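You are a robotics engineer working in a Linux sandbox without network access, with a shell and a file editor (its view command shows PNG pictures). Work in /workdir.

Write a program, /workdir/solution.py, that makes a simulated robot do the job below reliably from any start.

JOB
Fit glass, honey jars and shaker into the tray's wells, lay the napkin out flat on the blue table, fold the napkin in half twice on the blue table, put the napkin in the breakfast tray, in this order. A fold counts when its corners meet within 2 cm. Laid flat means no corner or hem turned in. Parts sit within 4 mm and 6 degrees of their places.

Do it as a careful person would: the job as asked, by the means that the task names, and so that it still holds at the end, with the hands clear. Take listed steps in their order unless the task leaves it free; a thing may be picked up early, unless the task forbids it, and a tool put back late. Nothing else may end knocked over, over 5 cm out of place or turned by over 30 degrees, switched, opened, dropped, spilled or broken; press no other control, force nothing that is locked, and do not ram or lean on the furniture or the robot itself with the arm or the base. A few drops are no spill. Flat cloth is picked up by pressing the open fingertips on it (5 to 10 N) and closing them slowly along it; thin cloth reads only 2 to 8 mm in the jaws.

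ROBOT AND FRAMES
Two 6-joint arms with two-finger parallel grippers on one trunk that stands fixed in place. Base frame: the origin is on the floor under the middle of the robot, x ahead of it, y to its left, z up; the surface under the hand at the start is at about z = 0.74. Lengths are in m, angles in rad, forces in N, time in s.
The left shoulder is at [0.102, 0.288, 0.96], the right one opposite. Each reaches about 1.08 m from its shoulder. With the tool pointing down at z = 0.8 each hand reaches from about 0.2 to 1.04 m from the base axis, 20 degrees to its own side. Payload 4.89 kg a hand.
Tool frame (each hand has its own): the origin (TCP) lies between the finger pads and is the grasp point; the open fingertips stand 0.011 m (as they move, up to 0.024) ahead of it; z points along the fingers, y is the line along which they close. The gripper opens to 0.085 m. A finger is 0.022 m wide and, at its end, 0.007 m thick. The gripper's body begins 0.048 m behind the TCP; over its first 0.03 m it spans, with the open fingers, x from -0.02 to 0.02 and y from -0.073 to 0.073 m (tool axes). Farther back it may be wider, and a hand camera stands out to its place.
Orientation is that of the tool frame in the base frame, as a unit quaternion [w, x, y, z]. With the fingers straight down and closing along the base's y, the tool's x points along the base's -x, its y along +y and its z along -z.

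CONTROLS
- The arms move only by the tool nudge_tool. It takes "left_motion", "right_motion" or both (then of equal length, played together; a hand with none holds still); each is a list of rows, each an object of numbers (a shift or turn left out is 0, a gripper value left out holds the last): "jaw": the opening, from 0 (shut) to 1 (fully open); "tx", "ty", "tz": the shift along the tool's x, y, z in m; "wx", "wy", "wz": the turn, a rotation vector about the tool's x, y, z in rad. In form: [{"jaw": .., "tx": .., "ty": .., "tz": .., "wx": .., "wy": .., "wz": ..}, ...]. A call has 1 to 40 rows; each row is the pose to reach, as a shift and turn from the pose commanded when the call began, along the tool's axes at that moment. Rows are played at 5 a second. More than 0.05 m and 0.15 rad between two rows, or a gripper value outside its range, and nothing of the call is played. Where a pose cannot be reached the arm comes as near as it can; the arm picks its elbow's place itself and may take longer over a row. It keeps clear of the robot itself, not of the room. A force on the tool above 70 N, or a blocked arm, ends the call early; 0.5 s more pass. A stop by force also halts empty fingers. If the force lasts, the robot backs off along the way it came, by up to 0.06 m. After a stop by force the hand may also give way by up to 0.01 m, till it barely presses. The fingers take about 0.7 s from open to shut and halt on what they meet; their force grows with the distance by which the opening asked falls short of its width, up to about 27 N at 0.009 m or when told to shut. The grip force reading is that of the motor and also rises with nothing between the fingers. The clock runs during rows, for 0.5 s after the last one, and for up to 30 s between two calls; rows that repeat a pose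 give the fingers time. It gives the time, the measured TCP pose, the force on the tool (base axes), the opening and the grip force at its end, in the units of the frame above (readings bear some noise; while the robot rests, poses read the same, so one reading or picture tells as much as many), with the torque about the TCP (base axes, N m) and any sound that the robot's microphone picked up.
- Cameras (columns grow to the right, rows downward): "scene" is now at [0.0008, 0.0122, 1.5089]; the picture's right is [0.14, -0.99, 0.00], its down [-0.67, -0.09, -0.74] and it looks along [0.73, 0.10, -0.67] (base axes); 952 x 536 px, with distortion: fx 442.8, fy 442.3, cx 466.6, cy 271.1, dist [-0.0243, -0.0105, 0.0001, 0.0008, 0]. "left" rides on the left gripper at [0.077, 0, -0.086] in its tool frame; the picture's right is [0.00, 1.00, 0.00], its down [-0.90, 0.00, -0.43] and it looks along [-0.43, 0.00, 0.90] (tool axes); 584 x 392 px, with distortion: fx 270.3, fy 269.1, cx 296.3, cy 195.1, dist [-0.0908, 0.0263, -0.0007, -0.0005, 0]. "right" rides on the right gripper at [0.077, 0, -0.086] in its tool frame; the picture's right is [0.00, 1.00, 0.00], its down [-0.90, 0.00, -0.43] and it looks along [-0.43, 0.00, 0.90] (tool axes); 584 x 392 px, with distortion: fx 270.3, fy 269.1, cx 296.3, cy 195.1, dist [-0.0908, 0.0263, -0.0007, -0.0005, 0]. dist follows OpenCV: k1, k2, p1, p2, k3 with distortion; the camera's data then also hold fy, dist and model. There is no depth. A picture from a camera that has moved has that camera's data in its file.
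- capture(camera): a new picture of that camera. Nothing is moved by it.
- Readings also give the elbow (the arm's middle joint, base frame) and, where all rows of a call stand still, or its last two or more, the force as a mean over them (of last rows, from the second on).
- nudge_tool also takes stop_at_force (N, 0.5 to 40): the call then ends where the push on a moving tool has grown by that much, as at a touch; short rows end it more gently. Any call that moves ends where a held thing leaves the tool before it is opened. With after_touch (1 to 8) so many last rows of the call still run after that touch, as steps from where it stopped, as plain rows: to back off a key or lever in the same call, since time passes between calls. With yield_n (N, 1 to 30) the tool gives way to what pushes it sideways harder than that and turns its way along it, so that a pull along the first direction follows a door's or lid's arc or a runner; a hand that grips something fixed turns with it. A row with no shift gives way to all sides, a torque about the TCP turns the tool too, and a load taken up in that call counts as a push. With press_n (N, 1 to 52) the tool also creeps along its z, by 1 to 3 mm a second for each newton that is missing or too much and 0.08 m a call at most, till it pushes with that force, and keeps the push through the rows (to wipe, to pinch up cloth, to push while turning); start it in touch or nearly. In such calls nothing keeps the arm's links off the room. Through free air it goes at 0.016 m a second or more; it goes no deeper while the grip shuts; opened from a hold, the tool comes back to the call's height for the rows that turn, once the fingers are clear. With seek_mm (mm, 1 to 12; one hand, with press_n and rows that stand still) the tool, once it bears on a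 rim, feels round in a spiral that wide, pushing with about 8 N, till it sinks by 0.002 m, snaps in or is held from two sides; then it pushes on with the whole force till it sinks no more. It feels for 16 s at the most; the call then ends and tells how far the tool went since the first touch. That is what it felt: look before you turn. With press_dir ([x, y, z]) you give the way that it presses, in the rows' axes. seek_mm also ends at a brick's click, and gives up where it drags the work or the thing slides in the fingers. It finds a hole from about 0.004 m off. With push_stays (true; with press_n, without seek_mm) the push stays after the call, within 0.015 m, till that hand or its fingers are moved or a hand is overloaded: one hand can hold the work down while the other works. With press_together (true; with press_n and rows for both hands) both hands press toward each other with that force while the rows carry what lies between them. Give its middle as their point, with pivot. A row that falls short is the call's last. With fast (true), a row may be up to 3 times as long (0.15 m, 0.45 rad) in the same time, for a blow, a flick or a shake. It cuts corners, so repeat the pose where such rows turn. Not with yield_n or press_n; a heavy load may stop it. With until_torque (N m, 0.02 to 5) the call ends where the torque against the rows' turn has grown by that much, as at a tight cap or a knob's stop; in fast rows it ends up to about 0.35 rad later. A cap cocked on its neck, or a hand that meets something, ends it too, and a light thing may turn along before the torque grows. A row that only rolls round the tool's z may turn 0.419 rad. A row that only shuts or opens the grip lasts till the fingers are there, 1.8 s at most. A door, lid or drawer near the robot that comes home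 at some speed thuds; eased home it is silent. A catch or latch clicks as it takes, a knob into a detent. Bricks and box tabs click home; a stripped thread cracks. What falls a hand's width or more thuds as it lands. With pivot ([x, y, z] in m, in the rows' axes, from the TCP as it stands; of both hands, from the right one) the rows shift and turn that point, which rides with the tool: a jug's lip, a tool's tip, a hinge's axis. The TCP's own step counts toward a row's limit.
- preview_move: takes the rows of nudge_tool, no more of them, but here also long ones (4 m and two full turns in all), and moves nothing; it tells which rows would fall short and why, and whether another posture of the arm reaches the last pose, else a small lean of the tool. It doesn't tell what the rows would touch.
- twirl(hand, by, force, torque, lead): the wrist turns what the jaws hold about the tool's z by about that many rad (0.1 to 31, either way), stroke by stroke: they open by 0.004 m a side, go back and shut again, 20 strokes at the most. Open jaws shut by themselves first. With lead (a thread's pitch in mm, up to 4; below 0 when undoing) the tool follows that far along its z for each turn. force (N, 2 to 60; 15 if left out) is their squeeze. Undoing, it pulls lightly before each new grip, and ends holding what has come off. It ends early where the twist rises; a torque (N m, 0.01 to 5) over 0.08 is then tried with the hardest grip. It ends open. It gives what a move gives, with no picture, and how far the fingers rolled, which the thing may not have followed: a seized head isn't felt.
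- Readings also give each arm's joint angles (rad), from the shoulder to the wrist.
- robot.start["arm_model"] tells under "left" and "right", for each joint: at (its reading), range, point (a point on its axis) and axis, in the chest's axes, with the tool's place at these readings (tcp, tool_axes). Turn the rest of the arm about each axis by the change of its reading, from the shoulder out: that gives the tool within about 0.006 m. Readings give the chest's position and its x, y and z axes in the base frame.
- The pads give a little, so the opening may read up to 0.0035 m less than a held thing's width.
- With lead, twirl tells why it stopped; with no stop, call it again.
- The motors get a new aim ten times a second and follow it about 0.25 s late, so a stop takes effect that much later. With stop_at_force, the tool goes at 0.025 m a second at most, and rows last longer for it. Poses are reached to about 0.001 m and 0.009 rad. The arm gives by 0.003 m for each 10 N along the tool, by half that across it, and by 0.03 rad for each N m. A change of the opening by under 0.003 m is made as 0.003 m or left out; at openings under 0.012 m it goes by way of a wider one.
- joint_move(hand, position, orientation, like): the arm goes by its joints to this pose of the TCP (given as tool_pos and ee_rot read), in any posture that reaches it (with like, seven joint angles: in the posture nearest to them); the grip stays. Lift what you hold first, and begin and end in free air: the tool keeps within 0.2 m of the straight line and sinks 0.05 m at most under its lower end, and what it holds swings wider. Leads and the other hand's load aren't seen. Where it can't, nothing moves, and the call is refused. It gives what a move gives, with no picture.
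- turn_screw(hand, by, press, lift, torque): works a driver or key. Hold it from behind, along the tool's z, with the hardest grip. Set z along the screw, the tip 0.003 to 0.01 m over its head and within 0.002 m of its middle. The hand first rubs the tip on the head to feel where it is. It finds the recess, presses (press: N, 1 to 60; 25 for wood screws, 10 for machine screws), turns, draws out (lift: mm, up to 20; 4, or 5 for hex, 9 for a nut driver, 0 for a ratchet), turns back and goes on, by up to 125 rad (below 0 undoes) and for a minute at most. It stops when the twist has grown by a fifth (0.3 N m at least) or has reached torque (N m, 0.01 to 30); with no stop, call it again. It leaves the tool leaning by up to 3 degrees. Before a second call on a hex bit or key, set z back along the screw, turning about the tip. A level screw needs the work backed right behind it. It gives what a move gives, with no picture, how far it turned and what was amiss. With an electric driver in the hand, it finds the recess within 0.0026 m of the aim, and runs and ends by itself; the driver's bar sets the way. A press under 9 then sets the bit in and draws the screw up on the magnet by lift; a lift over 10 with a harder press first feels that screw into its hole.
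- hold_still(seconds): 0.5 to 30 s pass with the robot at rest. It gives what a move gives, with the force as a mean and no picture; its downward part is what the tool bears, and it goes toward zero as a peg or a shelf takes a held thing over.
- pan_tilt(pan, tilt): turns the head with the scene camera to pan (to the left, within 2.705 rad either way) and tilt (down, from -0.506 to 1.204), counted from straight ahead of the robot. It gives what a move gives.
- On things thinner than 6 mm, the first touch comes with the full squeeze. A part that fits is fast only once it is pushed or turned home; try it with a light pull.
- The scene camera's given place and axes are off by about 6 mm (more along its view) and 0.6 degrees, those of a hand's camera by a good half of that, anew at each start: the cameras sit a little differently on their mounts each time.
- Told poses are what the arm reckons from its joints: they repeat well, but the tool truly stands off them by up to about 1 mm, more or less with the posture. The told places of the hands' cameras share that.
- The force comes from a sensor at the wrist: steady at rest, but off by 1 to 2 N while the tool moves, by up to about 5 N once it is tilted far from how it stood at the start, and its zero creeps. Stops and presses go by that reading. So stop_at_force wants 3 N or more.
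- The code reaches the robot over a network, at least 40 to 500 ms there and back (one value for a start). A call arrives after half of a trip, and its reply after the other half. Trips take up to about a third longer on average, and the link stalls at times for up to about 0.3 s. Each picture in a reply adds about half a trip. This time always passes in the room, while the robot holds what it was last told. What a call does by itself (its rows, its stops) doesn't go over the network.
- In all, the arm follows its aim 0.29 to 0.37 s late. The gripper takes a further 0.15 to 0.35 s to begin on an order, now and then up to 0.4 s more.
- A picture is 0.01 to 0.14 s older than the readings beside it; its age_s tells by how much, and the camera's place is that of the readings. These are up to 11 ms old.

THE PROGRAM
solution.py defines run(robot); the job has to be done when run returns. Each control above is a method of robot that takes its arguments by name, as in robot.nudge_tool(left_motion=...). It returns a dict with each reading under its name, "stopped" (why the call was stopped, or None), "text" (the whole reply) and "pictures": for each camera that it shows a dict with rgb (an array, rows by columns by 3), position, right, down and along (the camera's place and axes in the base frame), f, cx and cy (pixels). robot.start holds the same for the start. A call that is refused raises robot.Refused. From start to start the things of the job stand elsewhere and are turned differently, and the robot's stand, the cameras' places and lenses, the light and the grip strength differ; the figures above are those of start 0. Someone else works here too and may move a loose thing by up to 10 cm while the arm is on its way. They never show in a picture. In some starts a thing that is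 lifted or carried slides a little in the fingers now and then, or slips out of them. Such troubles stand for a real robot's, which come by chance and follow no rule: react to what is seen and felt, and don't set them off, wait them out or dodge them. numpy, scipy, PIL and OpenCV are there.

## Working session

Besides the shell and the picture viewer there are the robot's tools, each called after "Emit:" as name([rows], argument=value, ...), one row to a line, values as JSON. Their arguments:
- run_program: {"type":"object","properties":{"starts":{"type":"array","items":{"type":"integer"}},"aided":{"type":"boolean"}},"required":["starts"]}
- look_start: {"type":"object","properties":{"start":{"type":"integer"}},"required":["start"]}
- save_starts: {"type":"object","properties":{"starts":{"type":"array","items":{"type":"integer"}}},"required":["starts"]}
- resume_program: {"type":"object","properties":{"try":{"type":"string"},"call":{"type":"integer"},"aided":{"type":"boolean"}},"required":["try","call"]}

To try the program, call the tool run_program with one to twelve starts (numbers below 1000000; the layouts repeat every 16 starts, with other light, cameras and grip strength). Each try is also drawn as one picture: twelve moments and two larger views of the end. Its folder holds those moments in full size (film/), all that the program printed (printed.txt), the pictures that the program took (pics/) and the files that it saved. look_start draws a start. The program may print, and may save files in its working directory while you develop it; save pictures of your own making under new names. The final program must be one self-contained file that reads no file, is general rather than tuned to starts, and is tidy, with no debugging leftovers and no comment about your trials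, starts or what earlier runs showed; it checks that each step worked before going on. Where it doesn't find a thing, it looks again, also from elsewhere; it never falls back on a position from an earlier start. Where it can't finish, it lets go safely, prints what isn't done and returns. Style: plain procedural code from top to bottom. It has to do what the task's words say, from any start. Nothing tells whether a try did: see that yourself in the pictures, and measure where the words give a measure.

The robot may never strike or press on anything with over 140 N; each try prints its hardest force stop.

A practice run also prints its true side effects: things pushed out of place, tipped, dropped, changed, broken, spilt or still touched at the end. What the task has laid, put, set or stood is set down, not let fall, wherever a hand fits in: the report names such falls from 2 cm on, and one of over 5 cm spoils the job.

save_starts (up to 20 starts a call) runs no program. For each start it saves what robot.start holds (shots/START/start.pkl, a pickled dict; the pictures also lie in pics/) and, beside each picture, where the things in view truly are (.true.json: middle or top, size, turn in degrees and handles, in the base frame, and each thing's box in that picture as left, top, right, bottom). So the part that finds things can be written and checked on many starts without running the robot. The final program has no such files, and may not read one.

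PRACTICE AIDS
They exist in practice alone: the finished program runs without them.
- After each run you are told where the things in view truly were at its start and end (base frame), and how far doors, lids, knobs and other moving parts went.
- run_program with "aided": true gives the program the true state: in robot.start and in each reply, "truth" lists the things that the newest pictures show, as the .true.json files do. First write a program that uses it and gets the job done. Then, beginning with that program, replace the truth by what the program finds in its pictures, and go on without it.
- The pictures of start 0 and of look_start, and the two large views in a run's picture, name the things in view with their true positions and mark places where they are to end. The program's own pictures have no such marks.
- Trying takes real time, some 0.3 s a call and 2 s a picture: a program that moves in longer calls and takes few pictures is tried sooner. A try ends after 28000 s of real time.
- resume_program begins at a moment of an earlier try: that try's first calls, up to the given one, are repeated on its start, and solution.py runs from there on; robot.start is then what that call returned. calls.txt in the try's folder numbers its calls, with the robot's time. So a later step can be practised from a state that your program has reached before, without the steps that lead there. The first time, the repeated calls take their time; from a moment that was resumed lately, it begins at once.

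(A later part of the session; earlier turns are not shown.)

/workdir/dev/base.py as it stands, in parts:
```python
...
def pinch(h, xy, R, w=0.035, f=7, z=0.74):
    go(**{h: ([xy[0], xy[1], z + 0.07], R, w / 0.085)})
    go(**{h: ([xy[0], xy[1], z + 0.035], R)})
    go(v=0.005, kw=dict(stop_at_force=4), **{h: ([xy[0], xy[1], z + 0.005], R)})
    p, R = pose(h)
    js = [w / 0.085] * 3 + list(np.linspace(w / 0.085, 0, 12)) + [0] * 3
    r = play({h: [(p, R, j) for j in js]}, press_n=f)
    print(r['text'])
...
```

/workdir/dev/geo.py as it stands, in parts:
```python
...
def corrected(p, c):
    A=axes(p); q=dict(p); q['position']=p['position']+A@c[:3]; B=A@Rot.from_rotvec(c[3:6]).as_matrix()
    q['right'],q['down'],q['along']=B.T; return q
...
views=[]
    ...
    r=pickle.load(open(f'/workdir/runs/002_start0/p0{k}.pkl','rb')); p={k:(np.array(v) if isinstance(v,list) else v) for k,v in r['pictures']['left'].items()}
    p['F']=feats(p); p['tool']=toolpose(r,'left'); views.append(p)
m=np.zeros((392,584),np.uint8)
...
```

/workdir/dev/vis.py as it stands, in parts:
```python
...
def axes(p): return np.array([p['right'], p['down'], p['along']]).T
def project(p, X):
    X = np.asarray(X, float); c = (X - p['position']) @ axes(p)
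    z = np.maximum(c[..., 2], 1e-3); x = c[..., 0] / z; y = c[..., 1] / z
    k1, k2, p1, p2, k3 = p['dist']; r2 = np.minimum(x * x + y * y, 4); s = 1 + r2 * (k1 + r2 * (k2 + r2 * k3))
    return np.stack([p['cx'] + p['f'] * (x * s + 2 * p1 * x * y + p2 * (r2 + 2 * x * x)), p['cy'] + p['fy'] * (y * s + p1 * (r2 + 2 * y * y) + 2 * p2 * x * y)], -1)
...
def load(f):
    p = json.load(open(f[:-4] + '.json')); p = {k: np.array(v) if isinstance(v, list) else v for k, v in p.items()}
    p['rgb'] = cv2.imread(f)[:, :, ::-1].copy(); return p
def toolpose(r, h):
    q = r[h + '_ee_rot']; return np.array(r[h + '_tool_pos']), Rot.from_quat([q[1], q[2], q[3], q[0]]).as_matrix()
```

View /workdir/v/a.png

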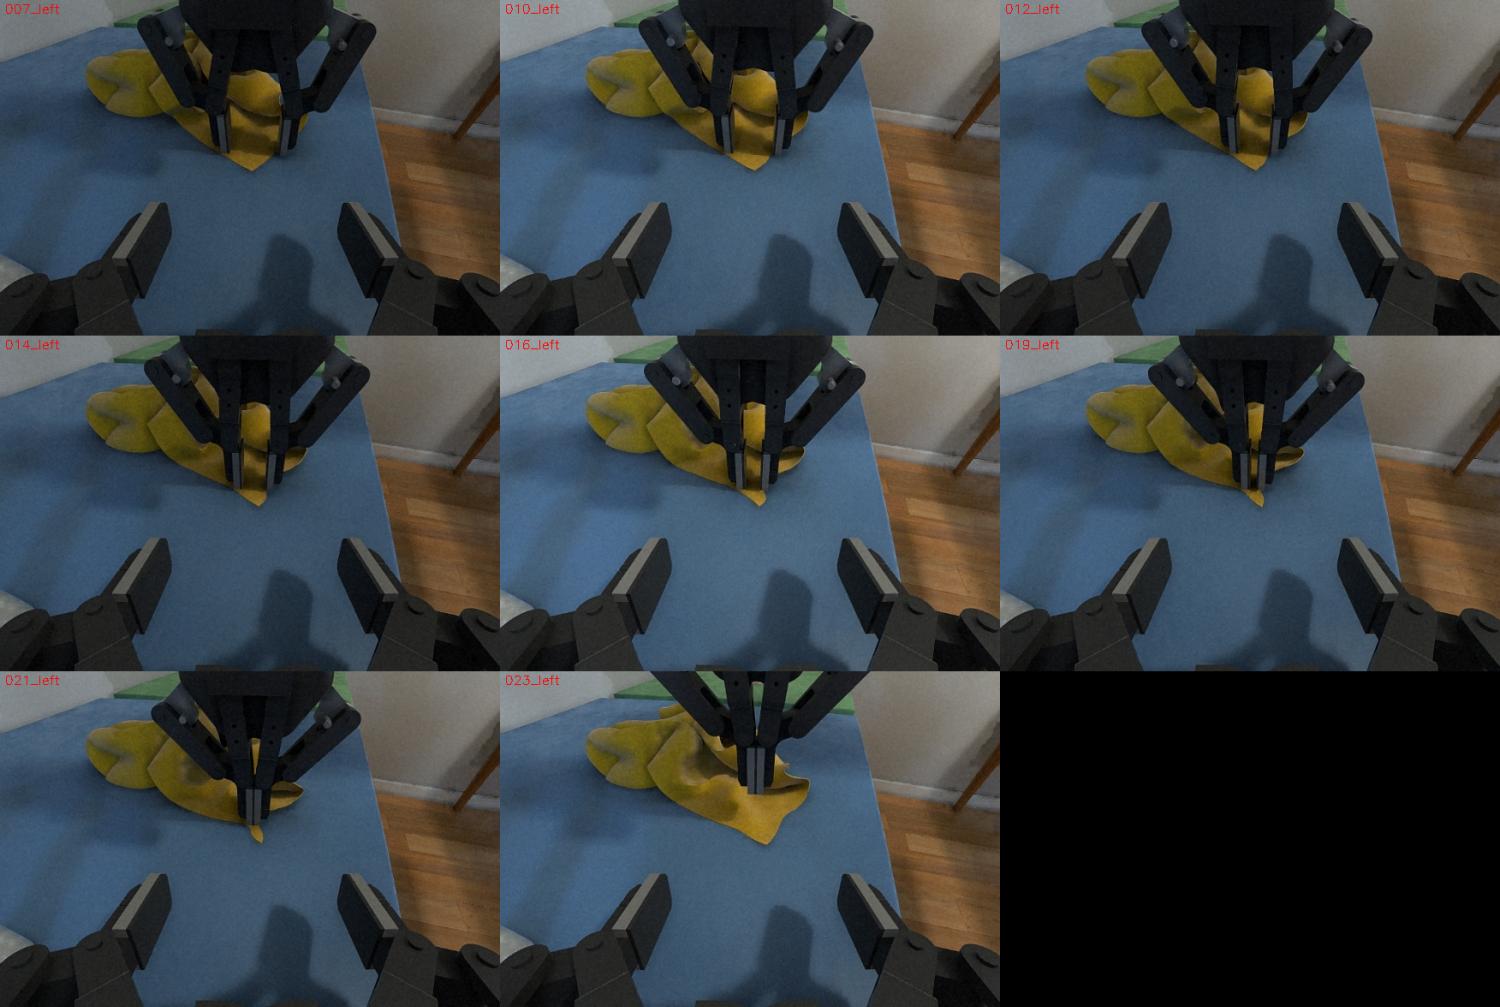

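```bash
cd /workdir; sed -i "s/; p\['tool'\]=toolpose(r,'left')//" dev/geo.py; python3 dev/geo.py; python3 -c "
import pickle; r=pickle.load(open('runs/002_start0/p01.pkl','rb')); print(r.keys(), r['text']); print({k:v for k,v in r['pictures']['left'].items() if k!='rgb'})"
```

```text
10 1266 0.236 [-1.100e-03  2.700e-03  4.400e-03 -1.400e-03  6.500e-03 -4.000e-04
  8.777e-01  4.228e-01  1.900e-03  1.200e-01 -8.620e-02 -1.910e-02
  4.180e-02  9.690e-02  2.900e-02  2.200e-02  1.590e-02  7.635e-01
  3.320e-01  2.600e-01]
8 1236 0.183 [-1.200e-03  2.600e-03  4.500e-03 -1.800e-03  6.700e-03 -5.000e-04
  8.778e-01  4.228e-01  2.100e-03  1.200e-01 -8.620e-02 -1.910e-02
  4.190e-02  9.690e-02  2.910e-02  2.210e-02  1.600e-02  7.633e-01
  3.320e-01  2.600e-01]
6 1236 0.243 [-1.200e-03  2.600e-03  4.500e-03 -1.900e-03  6.600e-03 -6.000e-04
  8.778e-01  4.228e-01  2.000e-03  1.200e-01 -8.620e-02 -1.910e-02
  4.190e-02  9.700e-02  2.910e-02  2.210e-02  1.610e-02  7.633e-01
  3.320e-01  2.600e-01]
4 1236 0.244 [-1.100e-03  2.600e-03  4.500e-03 -1.900e-03  6.600e-03 -7.000e-04
  8.777e-01  4.228e-01  2.000e-03  1.200e-01 -8.620e-02 -1.910e-02
  4.190e-02  9.700e-02  2.910e-02  2.210e-02  1.610e-02  7.633e-01
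  3.320e-01  2.600e-01]
3 1236 0.244 [-1.100e-03  2.600e-03  4.400e-03 -1.900e-03  6.500e-03 -7.000e-04
  8.778e-01  4.228e-01  2.100e-03  1.200e-01 -8.620e-02 -1.910e-02
  4.200e-02  9.700e-02  2.910e-02  2.210e-02  1.610e-02  7.633e-01
  3.320e-01  2.600e-01]
2 1236 0.246 [-1.100e-03  2.600e-03  4.500e-03 -1.900e-03  6.500e-03 -7.000e-04
  8.778e-01  4.228e-01  2.100e-03  1.200e-01 -8.620e-02 -1.910e-02
  4.200e-02  9.700e-02  2.910e-02  2.210e-02  1.610e-02  7.633e-01
  3.320e-01  2.600e-01]
2 1236 0.246 [-1.100e-03  2.600e-03  4.400e-03 -1.800e-03  6.600e-03 -7.000e-04
  8.778e-01  4.228e-01  2.100e-03  1.200e-01 -8.620e-02 -1.910e-02
  4.200e-02  9.700e-02  2.910e-02  2.210e-02  1.610e-02  7.633e-01
  3.320e-01  2.600e-01]
dict_keys(['stopped', 'text', 'taken', 'truth', 'pictures']) taken
{'position': array([0.724 , 0.4198, 1.0656]), 'right': array([0.0025, 1.    , 0.0013]), 'down': array([ 0.904 , -0.0027,  0.4275]), 'along': array([ 4.276e-01,  1.000e-04, -9.040e-01]), 'f': 270.3, 'cx': 296.3, 'cy': 195.1, 'fy': 269.1, 'dist': array([-0.0908,  0.0263, -0.0007, -0.0005,  0.    ]), 'model': 'radial', 'age_s': 0.017}
```

View /workdir/v/a.png

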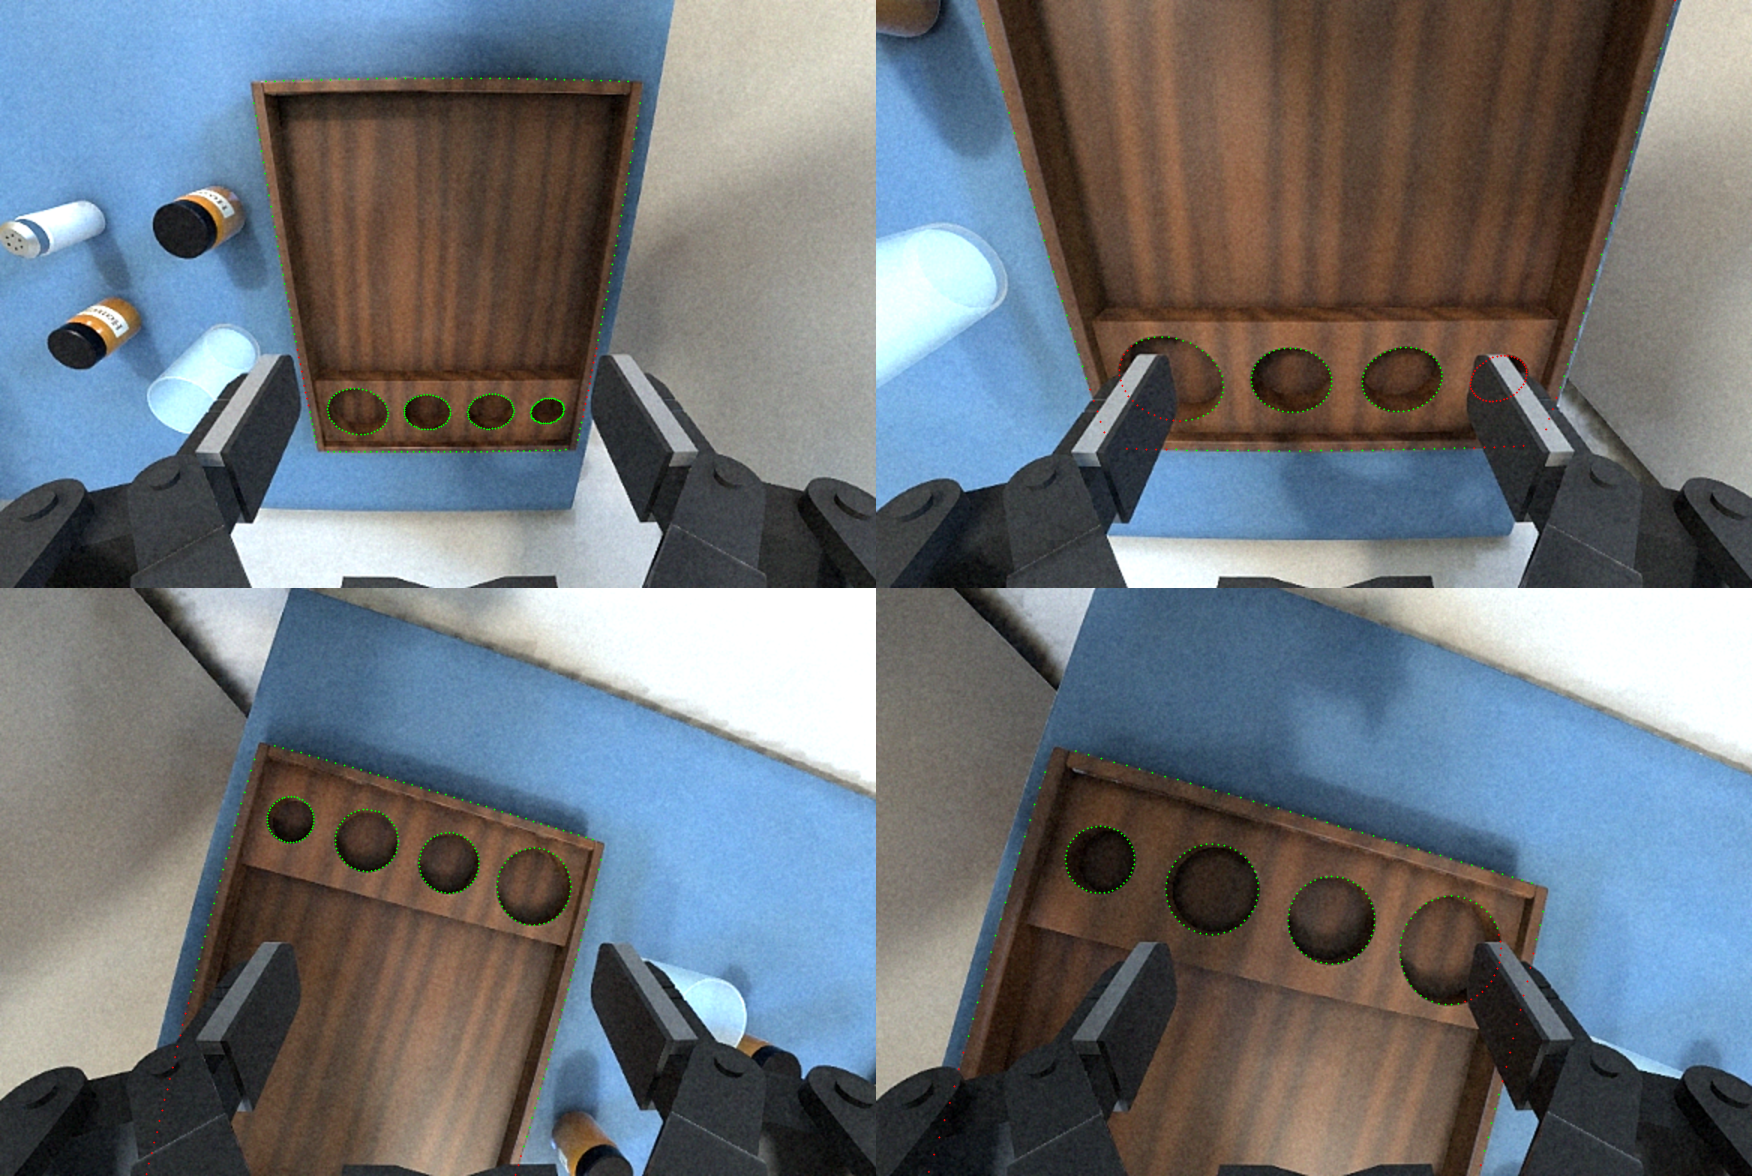

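```bash
cd /workdir; python3 -c "
import pickle; r=pickle.load(open('shots/0/start.pkl','rb')); print(r.keys())
import pprint; pprint.pprint(r['arm_model'],width=200)"
cat > dev/geo2.py <<'E'
exec(open('/workdir/dev/geo.py').read().split("m=np.zeros")[0])
x=np.load('/workdir/v/cal0.npy')
ims=[]
items=[(0.939,0.218,0.029,0.085),(0.807,0.239,0.021,0.06),(0.906,0.116,0.021,0.06),(0.81,0.12,0.015,0.067)]
for p in (views[0],views[4]):
    q=corrected(p,x); row=[]
    for cx,cy,r,h in items:
        # rectify on vertical plane through axis, facing camera
        d=np.array([cx,cy])-q['position'][:2]; d/=np.linalg.norm(d); t=np.array([d[1],-d[0]])
        c=project(q,np.array([cx,cy,0.74+h/2])); k=5; w=44
        M=np.array([[k,0,-k*(c[0]-w)],[0,k,-k*(c[1]-w)]]); im=cv2.warpAffine(cv2.convertScaleAbs(p['rgb'],alpha=1.4),M,(2*w*k,2*w*k),flags=cv2.INTER_CUBIC)
        a=np.linspace(0,2*np.pi,24,endpoint=False)
        for z in (0.74,0.74+h):
            for u in project(q,np.c_[cx+r*np.cos(a),cy+r*np.sin(a),0*a+z]): cv2.circle(im,tuple(np.round(M@[*u,1]).astype(int)),1,(0,255,0),-1)
        row.append(im)
    ims.append(np.hstack(row))
cv2.imwrite('/workdir/v/a.png',np.vstack(ims)[:,:,::-1])
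E
python3 dev/geo2.py
```

```text
dict_keys(['stopped', 'text', 'clock', 'left_tool_pos', 'left_ee_rot', 'left_ft_force', 'left_ft_torque', 'left_width', 'left_grasp_force', 'left_joint angles', 'left_elbow', 'right_tool_pos', 'right_ee_rot', 'right_ft_force', 'right_ft_torque', 'right_width', 'right_grasp_force', 'right_joint angles', 'right_elbow', 'chest position', 'chest axes', 'head pan, tilt', 'pictures', 'arm_model'])
{'left': {'at': [-0.30561, -0.01309, 0.0, 1.91515, 1.90136, 1.57149, -0.30753],
          'axis': [[0.0, 0.0, -1.0], [-0.3009, 0.9537, 0.0], [0.0, 0.0, 0.0], [-0.3009, 0.9537, 0.0], [0.3009, -0.9537, 0.0], [0.9537, 0.3009, -0.0008], [0.001, -0.0004, 1.0]],
          'point': [[0.06, 0.42, 0.0], [0.1015, 0.2884, 0.0], [0.1015, 0.2884, 0.0], [0.0568, 0.4117, 0.425], [0.4103, 0.5232, 0.2974], [0.4485, 0.4021, 0.2974], [0.5438, 0.4322, 0.1974]],
          'range': [[-2.96706, 2.96706], [-1.65806, 1.95477], [0.0, 0.0], [0.03491, 2.86234], [-1.15192, 4.76475], [-2.96706, 2.96706], [-3.05433, 3.05433]],
          'slides': [False, False, False, False, False, False, False],
          'tcp': [0.5436, 0.4323, 0.0553],
          'tool_axes': [[-1.0, 0.0019, 0.001], [0.0019, 1.0, 0.0004], [-0.001, 0.0004, -1.0]]},
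 'right': {'at': [0.20316, 0.30404, 0.0, 1.53624, 1.84115, 1.57062, 0.20263],
           'axis': [[0.0, 0.0, 1.0], [-0.2017, 0.9794, 0.0], [0.0, 0.0, 0.0], [-0.2017, 0.9794, 0.0], [0.2017, -0.9794, 0.0], [-0.9794, -0.2017, -0.0009], [0.0008, 0.0004, -1.0]],
           'point': [[0.06, -0.42, 0.0], [0.0322, -0.2848, 0.0], [0.0322, -0.2848, 0.0], [0.1832, -0.3875, 0.4055], [0.5533, -0.3113, 0.3011], [0.5277, -0.1869, 0.3011], [0.6257, -0.1667, 0.2012]],
           'range': [[-2.96706, 2.96706], [-1.65806, 1.95477], [0.0, 0.0], [0.03491, 2.86234], [-1.15192, 4.76475], [-2.96706, 2.96706], [-3.05433, 3.05433]],
           'slides': [False, False, False, False, False, False, False],
           'tcp': [0.6258, -0.1666, 0.0592],
           'tool_axes': [[-1.0, -0.0005, -0.0008], [-0.0005, 1.0, 0.0004], [0.0008, 0.0004, -1.0]]}}
```

View /workdir/v/a.png

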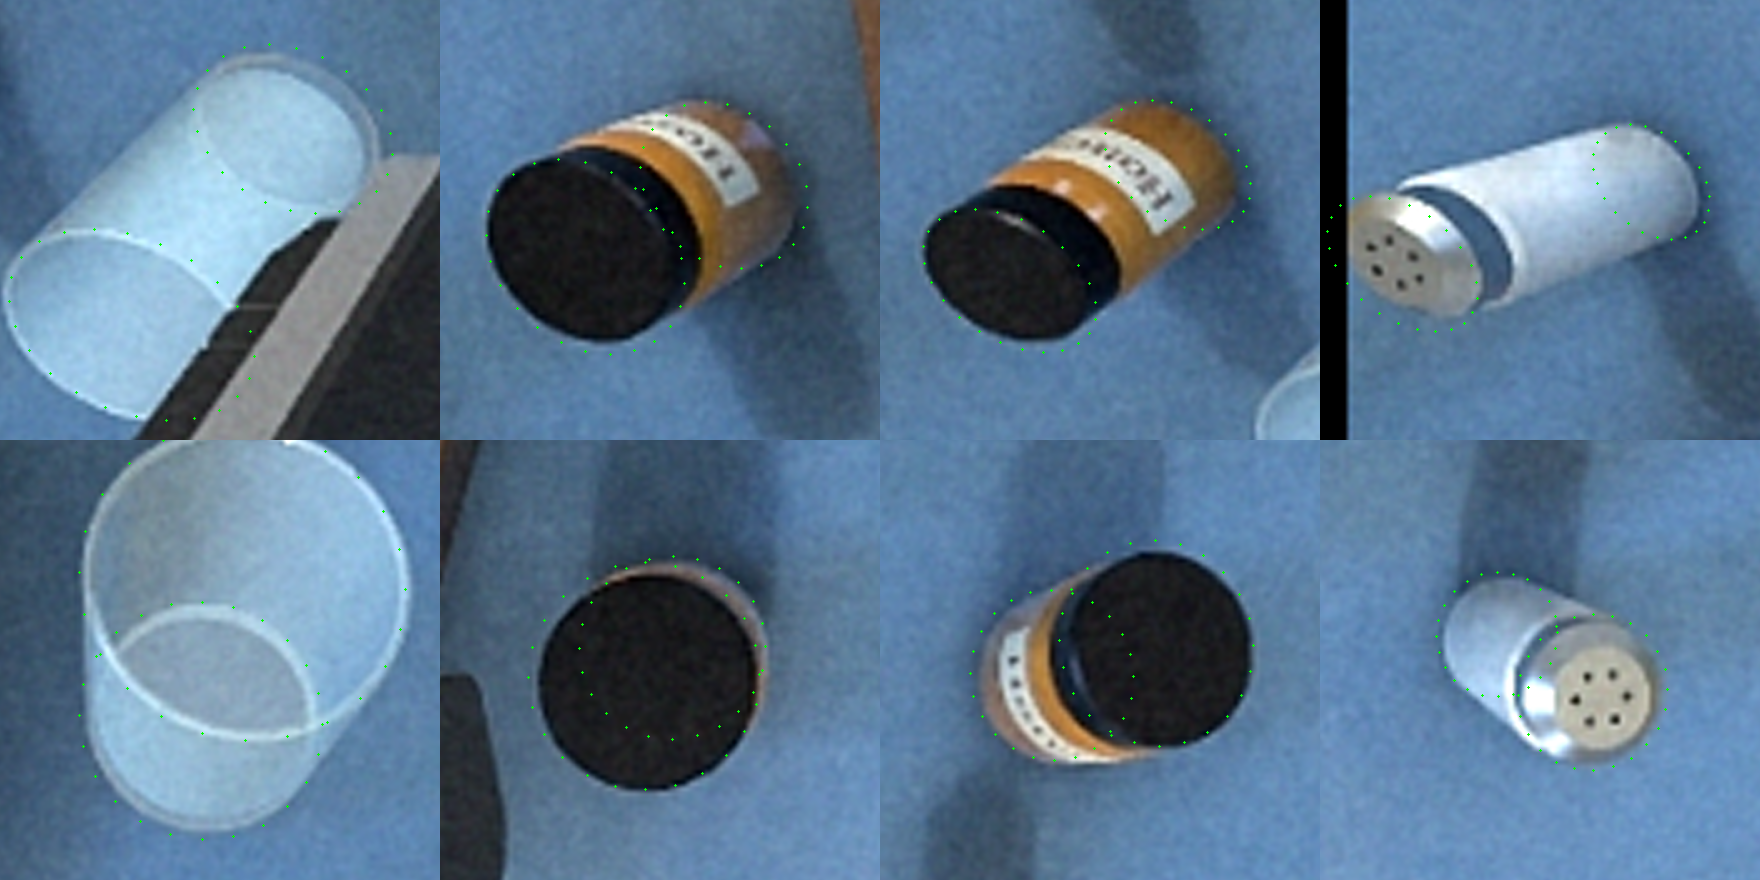

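```bash
cd /workdir; cat > dev/geo3.py <<'E'
exec(open('/workdir/dev/geo.py').read().split("m=np.zeros")[0])
x=np.load('/workdir/v/cal0.npy')
st=pickle.load(open('/workdir/shots/0/start.pkl','rb')); p0=st['pictures']['left']; P,R=toolpose(st,'left')
print(R.T@(p0['position']-P), R.T@axes(p0))
p1=st['pictures']['right']; P1,R1=toolpose(st,'right');print(R1.T@(p1['position']-P1), R1.T@axes(p1))
p=dict(views[0]); p['position']=R.T@(p0['position']-P); p['right'],p['down'],p['along']=(R.T@axes(p0)).T
q=corrected(p,x)
ims=[]
for v in (views[0],views[2]):
    ys=np.arange(-0.07,0.07,0.0001); zs=np.arange(0.018,-0.035,-0.0001)
    Z,Y=np.meshgrid(zs,ys,indexing='ij'); uv=project(q,np.stack([0*Z+0.011,Y,Z],-1)).astype(np.float32)
    im=cv2.convertScaleAbs(cv2.remap(v['rgb'],uv[...,0],uv[...,1],cv2.INTER_CUBIC),alpha=2)
    for y in (-0.0496,-0.0426,0.0426,0.0496): im[::6,int((y+0.07)/1e-4)]=(0,255,0)
    for z in (0.011,-0.0265): im[int((0.018-z)/1e-4),::6]=(0,255,0)
    ims.append(im)
cv2.imwrite('/workdir/v/a.png',np.vstack(ims)[:,:,::-1])
E
python3 dev/geo3.py
```

```text
[ 0.07657109 -0.00035297 -0.08574703] [[ 1.01803596e-04 -9.01739591e-01 -4.32203675e-01]
 [ 1.00000180e+00 -1.95660409e-04  7.62603675e-04]
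 [-9.01798196e-04 -4.32204340e-01  9.01737396e-01]]
[ 0.0763 -0.0005 -0.0862] [[ 1.000e-04 -9.020e-01 -4.317e-01]
 [ 1.000e+00 -2.000e-04  9.000e-04]
 [-9.000e-04 -4.317e-01  9.020e-01]]
```

View /workdir/v/a.png

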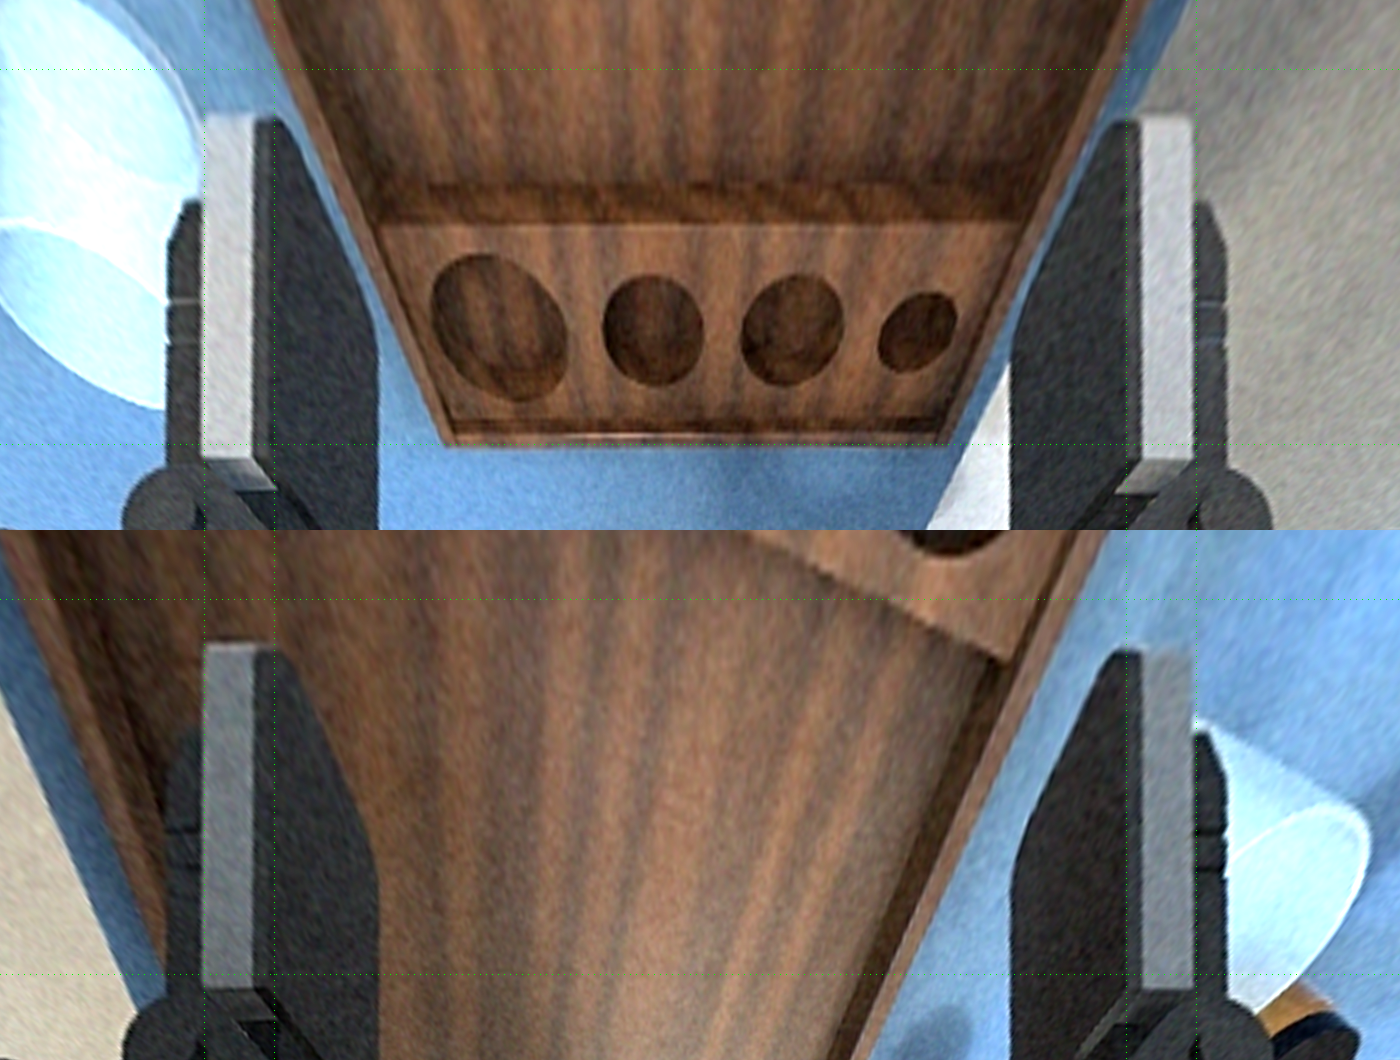

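```bash
mkdir -p /workdir/src; cd /workdir/src; cat > 10_core.py <<'E'
"""Sets a breakfast tray: glass, jars and shaker into the wells, then the napkin is spread, folded twice and laid in."""
from types import SimpleNamespace

import cv2
import numpy as np
from scipy.ndimage import map_coordinates
from scipy.optimize import least_squares
from scipy.spatial.transform import Rotation

SIDE = {'left': 1, 'right': -1}
FULL_OPEN = 0.085
UP = np.array([0.0, 0.0, 1.0])

W = SimpleNamespace()  # the robot, its newest readings and all that has been measured


class GiveUp(Exception):
    """A step that cannot be finished."""


# ---------------------------------------------------------------- geometry

def turn(x=0.0, y=0.0, z=0.0):
    return Rotation.from_rotvec([x, y, z]).as_matrix()


def wrap(angle):
    return (angle + np.pi) % (2 * np.pi) - np.pi


def unit(v):
    return np.asarray(v, float) / (np.linalg.norm(v, axis=-1, keepdims=True) + 1e-12)


def direction(angle):
    return np.stack([np.cos(angle), np.sin(angle)], -1)


def bearing(v):
    return np.arctan2(v[1], v[0])


def above(xy, height):
    """The point or points this high over the table."""
    xy = np.asarray(xy, float)[..., :2]
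    return np.concatenate([xy, np.broadcast_to(W.table_z + np.asarray(height), xy.shape[:-1])[..., None]], -1)


def attitude(heading, lean=0.0, bank=0.0):
    """Fingers down, the camera's side toward heading; lean swings the fingers that way, bank to its left."""
    return turn(z=heading) @ turn(bank, -lean) @ np.diag([1.0, -1.0, -1.0])


def attitude_angles(R):
    x, y, z, w = Rotation.from_matrix(R @ np.diag([1.0, -1.0, -1.0])).as_quat()
    heading = 2 * np.arctan2(z, w)
    swing = Rotation.from_matrix(turn(z=-heading) @ R @ np.diag([1.0, -1.0, -1.0])).as_rotvec()
    return np.array([heading, -swing[1], swing[0]])


def arm_posture(hand, p, R):
    """Bearing of the arm's plane, length from shoulder to wrist, and roll of the last joint for a tool pose."""
    wrist = p - 0.242 * R[:, 2] - W.shoulder[hand]
    across = max(np.hypot(*wrist[:2]), 0.14)
    plane = bearing(wrist) + SIDE[hand] * np.arcsin(0.134 / across)
    link = unit(np.cross([-np.sin(plane), np.cos(plane), 0.0], R[:, 2]))
    length = np.hypot(np.sqrt(across ** 2 - 0.134 ** 2) + 0.1 * link[:2] @ direction(plane), wrist[2] + 0.1 * link[2])
    return plane, length, np.arctan2(np.cross(link, R[:, 0]) @ R[:, 2], link @ R[:, 0])


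def reachable(hand, p, R):
    _, length, roll = arm_posture(hand, np.asarray(p, float), R)
    return length < 0.805 and abs(roll) < 2.97


# ---------------------------------------------------------------- moving

def pose(hand):
    w, x, y, z = W.now[hand + '_ee_rot']
    return np.array(W.now[hand + '_tool_pos']), Rotation.from_quat([x, y, z, w]).as_matrix()


def width(hand):
    return W.now[hand + '_width']


def play(paths, **options):
    """Plays rows of (position, attitude, opening or None) for each hand; returns why it was stopped, if it was."""
    count, first = len(next(iter(paths.values()))), 0
    while first < count:
        last, motions = min(count, first + 40), {}
        for hand, path in paths.items():
            p0, R0 = pose(hand)
            motions[hand] = []
            for k in range(first, last):
                p, R, opening = path[k]
                swing = Rotation.from_matrix(R0.T @ R).as_rotvec()
                if np.linalg.norm(swing) > 2.9:
                    last = k
                    break
                row = dict(zip(('tx', 'ty', 'tz', 'wx', 'wy', 'wz'), map(float, (*(R0.T @ (p - p0)), *swing))))
                if opening is not None:
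                    row['jaw'] = float(np.clip(opening / FULL_OPEN, 0, 1))
                motions[hand].append(row)
        W.now.update(W.robot.nudge_tool(**{h + '_motion': m[:last - first] for h, m in motions.items()}, **options))
        if W.now['stopped']:
            return W.now['stopped']
        first = last
        if first < count and any(np.linalg.norm(pose(h)[0] - path[first][0]) > 0.049 for h, path in paths.items()):
            return 'fell short'
    return None


def unwound(hand, p, R):
    """Attitude angles with the heading taken inside the range that the last joint can roll through."""
    angles = attitude_angles(R)
    plane, _, roll = arm_posture(hand, p, R)
    middle = plane + np.pi - roll
    angles[0] = middle + wrap(angles[0] - middle)
    return angles


def move(step=0.042, stop=None, **routes):
    """Takes each named hand through its list of (position, attitude[, opening]); both keep time with each other."""
    routes = {h: r if isinstance(r, list) else [r] for h, r in routes.items()}
    paths, here = {h: [] for h in routes}, {h: pose(h) for h in routes}
    for leg in zip(*routes.values()):
        ends, rows = {}, 1
        for hand, goal in zip(routes, leg):
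            goal = (np.asarray(goal[0], float), goal[1], goal[2] if len(goal) > 2 else None)
            ends[hand] = here[hand][0], unwound(hand, *here[hand][:2]), goal[0], unwound(hand, *goal[:2]), goal[2]
            p0, a0, p1, a1, _ = ends[hand]
            rows = max(rows, np.linalg.norm(p1 - p0) / step, np.linalg.norm(a1 - a0) / 0.125)
            here[hand] = goal
        rows = int(np.ceil(rows))
        for hand, (p0, a0, p1, a1, opening) in ends.items():
            paths[hand] += [(p0 + (p1 - p0) * t, attitude(*(a0 + (a1 - a0) * t)), opening)
                            for t in np.arange(1, rows + 1) / rows]
    return play(paths, **({'stop_at_force': stop} if stop else {}))


def set_jaws(**openings):
    return play({hand: [(*pose(hand), opening)] for hand, opening in openings.items()})


def rise(hands, by):
    return move(**{hand: (pose(hand)[0] + by * UP, pose(hand)[1]) for hand in hands})


# ---------------------------------------------------------------- cameras

def take_picture(camera):
    return prepare(W.robot.capture(camera=camera)['pictures'][camera], camera)


def prepare(picture, camera):
    """Adds the feature images, and for a hand camera the part of the picture that the gripper leaves free."""
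    rgb = cv2.GaussianBlur(picture['rgb'].astype(np.float32), (0, 0), 0.8) + 6
    view = SimpleNamespace(
        camera=camera, rgb=rgb, light=np.log(rgb.sum(2)), warmth=(rgb[..., 0] - rgb[..., 2]) / (rgb[..., 0] + rgb[..., 2]),
        told_at=np.array(picture['position']), told_axes=np.array([picture[k] for k in ('right', 'down', 'along')]).T,
        focal=np.array([picture['f'], picture.get('fy', picture['f'])]), centre=np.array([picture['cx'], picture['cy']]),
        dist=np.array(picture.get('dist', np.zeros(5))), free=np.ones(rgb.shape[:2], np.uint8))
    remount(view, W.mount[camera])
    if camera in SIDE:
        view.tool = pose(camera)
        for box in gripper_boxes(width(camera)):
            corners = np.array(np.meshgrid(*box)).reshape(3, -1).T @ view.tool[1].T + view.tool[0]
            cv2.fillConvexPoly(view.free, cv2.convexHull(project(view, corners).astype(np.int32)), 0)
        view.free = cv2.erode(view.free, np.ones((9, 9), np.uint8))
    return view


def fingertip(opening):
    """How far the fingertips stand ahead of the TCP."""
    return np.interp(opening, [0, 0.02, 0.04, 0.06, FULL_OPEN], [0.0245, 0.0245, 0.023, 0.0195, 0.011])


def gripper_boxes(opening):
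    """The gripper as boxes of (x, y, z) ranges in the tool frame."""
    tip, half = fingertip(opening), opening / 2
    boxes = [((-0.02, 0.02), (-0.045, 0.045), (-0.075, -0.068))]
    for s in (1, -1):
        boxes += [((-0.011, 0.011), (s * half, s * (half + 0.007)), (tip - 0.039, tip)),
                  ((-0.009, 0.009), (s * half, s * (half + 0.014)), (tip - 0.039, tip - 0.011)),
                  ((-0.014, 0.014), (s * half, s * (half + 0.032)), (tip - 0.056, tip - 0.04)),
                  ((-0.02, 0.02), (s * min(half, 0.028), s * (half + 0.02)), (-0.07, tip - 0.044)),
                  ((-0.014, 0.014), (s * half, s * 0.075), (-0.07, tip - 0.056))]
    return boxes


def remount(view, mount):
    """Applies a correction of the camera's place: a shift and a turn in its own axes."""
    view.at = view.told_at + view.told_axes @ mount[:3]
    view.axes = view.told_axes @ turn(*mount[3:6])
    return view


def project(view, points):
    local = (np.asarray(points, float) - view.at) @ view.axes
    x, y = np.moveaxis(local[..., :2] / np.maximum(local[..., 2:], 1e-3), -1, 0)
    k1, k2, p1, p2, k3 = view.dist
    r2 = np.minimum(x * x + y * y, 2.5)
    radial = 1 + r2 * (k1 + r2 * (k2 + r2 * k3))
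    bent = [x * radial + 2 * p1 * x * y + p2 * (r2 + 2 * x * x), y * radial + p1 * (r2 + 2 * y * y) + 2 * p2 * x * y]
    return np.clip(view.centre + view.focal * np.stack(bent, -1), -5000, 5000)


def sample(image, pixels, outside=0.0):
    return map_coordinates(image, [pixels[..., 1], pixels[..., 0]], order=1, cval=outside)


def grid(low, high, cell):
    return np.stack(np.meshgrid(np.arange(low[0], high[0], cell), np.arange(low[1], high[1], cell), indexing='ij'), -1)


def fit_edges(model, guess, spread, reaches, contrast=0.035):
    """Fits a model to the edges in its pictures.

    model(x) lists curves as (view, feature image, points, the same points shifted to where the feature is higher).
    Returns the parameters and, for each curve, how many of its points lie on an edge and how many are in sight.
    """
    guess, spread = np.array(guess, float), np.array(spread, float)
    x = guess.copy()
    for reach in reaches:
        found = []
        for view, image, points, shifted in model(x):
            pixels = project(view, points)
            along = unit(np.gradient(pixels, axis=0))
            normal = np.stack([along[:, 1], -along[:, 0]], -1)
            normal *= np.sign(((project(view, shifted) - pixels) * normal).sum(1))[:, None]
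            offsets = np.arange(-reach, reach + 0.01, 0.5)
            line = pixels[:, None] + offsets[:, None] * normal[:, None]
            slope = sample(image, line + 0.7 * normal[:, None], np.nan) - sample(image, line - 0.7 * normal[:, None], np.nan)
            slope = np.nan_to_num(slope) * (sample(view.free, line) > 0.99)
            best = np.clip(slope.argmax(1), 1, len(offsets) - 2)
            before, peak, after = (slope[np.arange(len(best)), best + k] for k in (-1, 0, 1))
            offset = offsets[best] + 0.25 * np.clip((after - before) / np.maximum(2 * peak - before - after, 1e-6), -2, 2)
            in_sight = sample(view.free, pixels) > 0.99
            found.append((pixels + offset[:, None] * normal, normal, in_sight & (peak > contrast), in_sight))

        def misses(x):
            return [((project(view, points) - edge) * normal).sum(1)[good]
                    for (view, _, points, _), (edge, normal, good, _) in zip(model(x), found)]

        x = least_squares(lambda x: np.concatenate([0.3 * (x - guess) / spread, *misses(x)]), x, x_scale=spread,
                          loss='cauchy', f_scale=max(0.6, reach / 5), max_nfev=8).x
    return x, np.array([(abs(m) < 1.2).sum() for m in misses(x)]), np.array([f[3].sum() for f in found])


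def edge_line(view, image, start, end, higher, count=24):
    points = np.linspace(start, end, count)
    return view, image, points, points + 1e-3 * np.asarray(higher)


def edge_ring(view, image, centre, radius, outward, axes=np.eye(3), arc=(0, 2 * np.pi), count=40):
    spokes = direction(np.linspace(*arc, count, endpoint=False)) @ axes[:, :2].T
    return view, image, centre + radius * spokes, centre + (radius + 1e-3 * outward) * spokes


def calibrate_on_fingers(hand):
    """Finds where the hand's camera really sits from the pale sides of the open finger pads."""
    view = take_picture(hand)
    view.free[:] = 1
    p, R = view.tool
    inner = width(hand) / 2 + 0.0019

    def model(mount):
        remount(view, np.r_[mount, 0, 0, 0])
        curves = []
        for s in (1, -1):
            a, b = s * inner, s * (inner + 0.0051)
            for start, end, higher, count in (((a, 0.004), (a, -0.026), (s, 0), 24), ((b, -0.005), (b, -0.026), (-s, 0), 16),
                                              ((a + s * 0.001, -0.028), (b - s * 0.001, -0.028), (0, 1), 8)):
                curves.append(edge_line(view, view.light, p + R @ [0.011, *start], p + R @ [0.011, *end], R @ [0, *higher], count))
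        return curves

    def contrast(mount):
        return sum((sample(view.light, project(view, 2 * shifted - points)) - sample(view.light, project(view, 3 * points - 2 * shifted))).mean()
                   for _, _, points, shifted in model(mount))

    shifts = np.arange(-0.009, 0.0091, 0.0015)
    guess = max(([x, y, z] for x in shifts for y in shifts for z in shifts), key=contrast)
    mount, on_edge, total = fit_edges(model, guess, [0.004] * 3, (4, 2))
    if on_edge.sum() > 0.6 * total.sum():
        W.mount[hand] = np.r_[mount, 0, 0, 0]
E
cat > ../dev/t1.py <<'E'
import pickle, time
exec(open('/workdir/src/10_core.py').read())
class R:
    def capture(s,camera): return st
W.robot=R()
for i in range(16):
    st=pickle.load(open(f'/workdir/shots/{i}/start.pkl','rb')); W.now=st; W.mount={k:np.zeros(6) for k in ('left','right','scene')}; W.table_z=.74
    t=time.time()
    for h in SIDE: calibrate_on_fingers(h)
    print(i,np.round(W.mount['left'][:3]*1000,1),np.round(W.mount['right'][:3]*1000,1),round(time.time()-t,1))
    if i==0: ims=[]
    v=take_picture('right'); im=st['pictures']['right']['rgb'].copy(); im[v.free==0,0]+=50
    p,R_=v.tool
    for s in (1,-1):
        cv2.polylines(im,[np.round(project(v,[p+R_@[0.011,s*y,z] for y,z in ((0.0445,0.0063),(0.0496,0.0063),(0.0496,-0.028),(0.0445,-0.028))])*8).astype(np.int32)],True,(0,255,0),1,cv2.LINE_AA,3)
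    ims.append(im[190:])
cv2.imwrite('/workdir/v/a.png',np.vstack([np.hstack(ims[k:k+3]) for k in range(0,15,3)])[:,:,::-1])
E
python3 ../dev/t1.py
```

```text
0 [-0.1  2.8  4.2] [ -6.1   2.7 -10.1] 2.8
1 [-1.7 -3.   2.1] [ 2.5  3.2 -3.5] 2.9
2 [-2.8  0.1 -7.5] [ 0.6 -1.4 -7.4] 2.7
3 [-0.8 -3.5 -1.7] [-2.2 -0.3  0.4] 2.6
4 [ 3.1  5.1 -8.5] [-0.9 -1.4 -7.5] 2.5
5 [-4.2 -0.1 -2.2] [-1.2 -3.  -3.3] 2.5
6 [ 2.3 -1.  -1.6] [-2.4  3.2 -0.1] 2.5
7 [ 2.3 -1.6  2.9] [ 5.5  1.2 -5.6] 2.5
8 [-2.9  0.8  1.9] [-3.7 -0.7 -7.2] 2.5
9 [ 4.   0.9 -0.6] [-2.8  0.1 -6.6] 2.5
10 [-3.1  1.3  0.4] [-0.3  0.6 -2.3] 2.5
11 [2.8 2.2 1.6] [ 3.2  1.1 -7.7] 2.5
12 [0.4 1.4 1.8] [-0.8 -0.3 -5.5] 2.5
13 [ 1.6 -1.6 -6.6] [ 3.   1.2 -7.7] 2.5
14 [ 0.3 -0.3 -2. ] [ 1.3  1.8 -5.2] 2.5
15 [ 2.4  2.8 -8.9] [-2.9 -1.1 -1.4] 2.4
```

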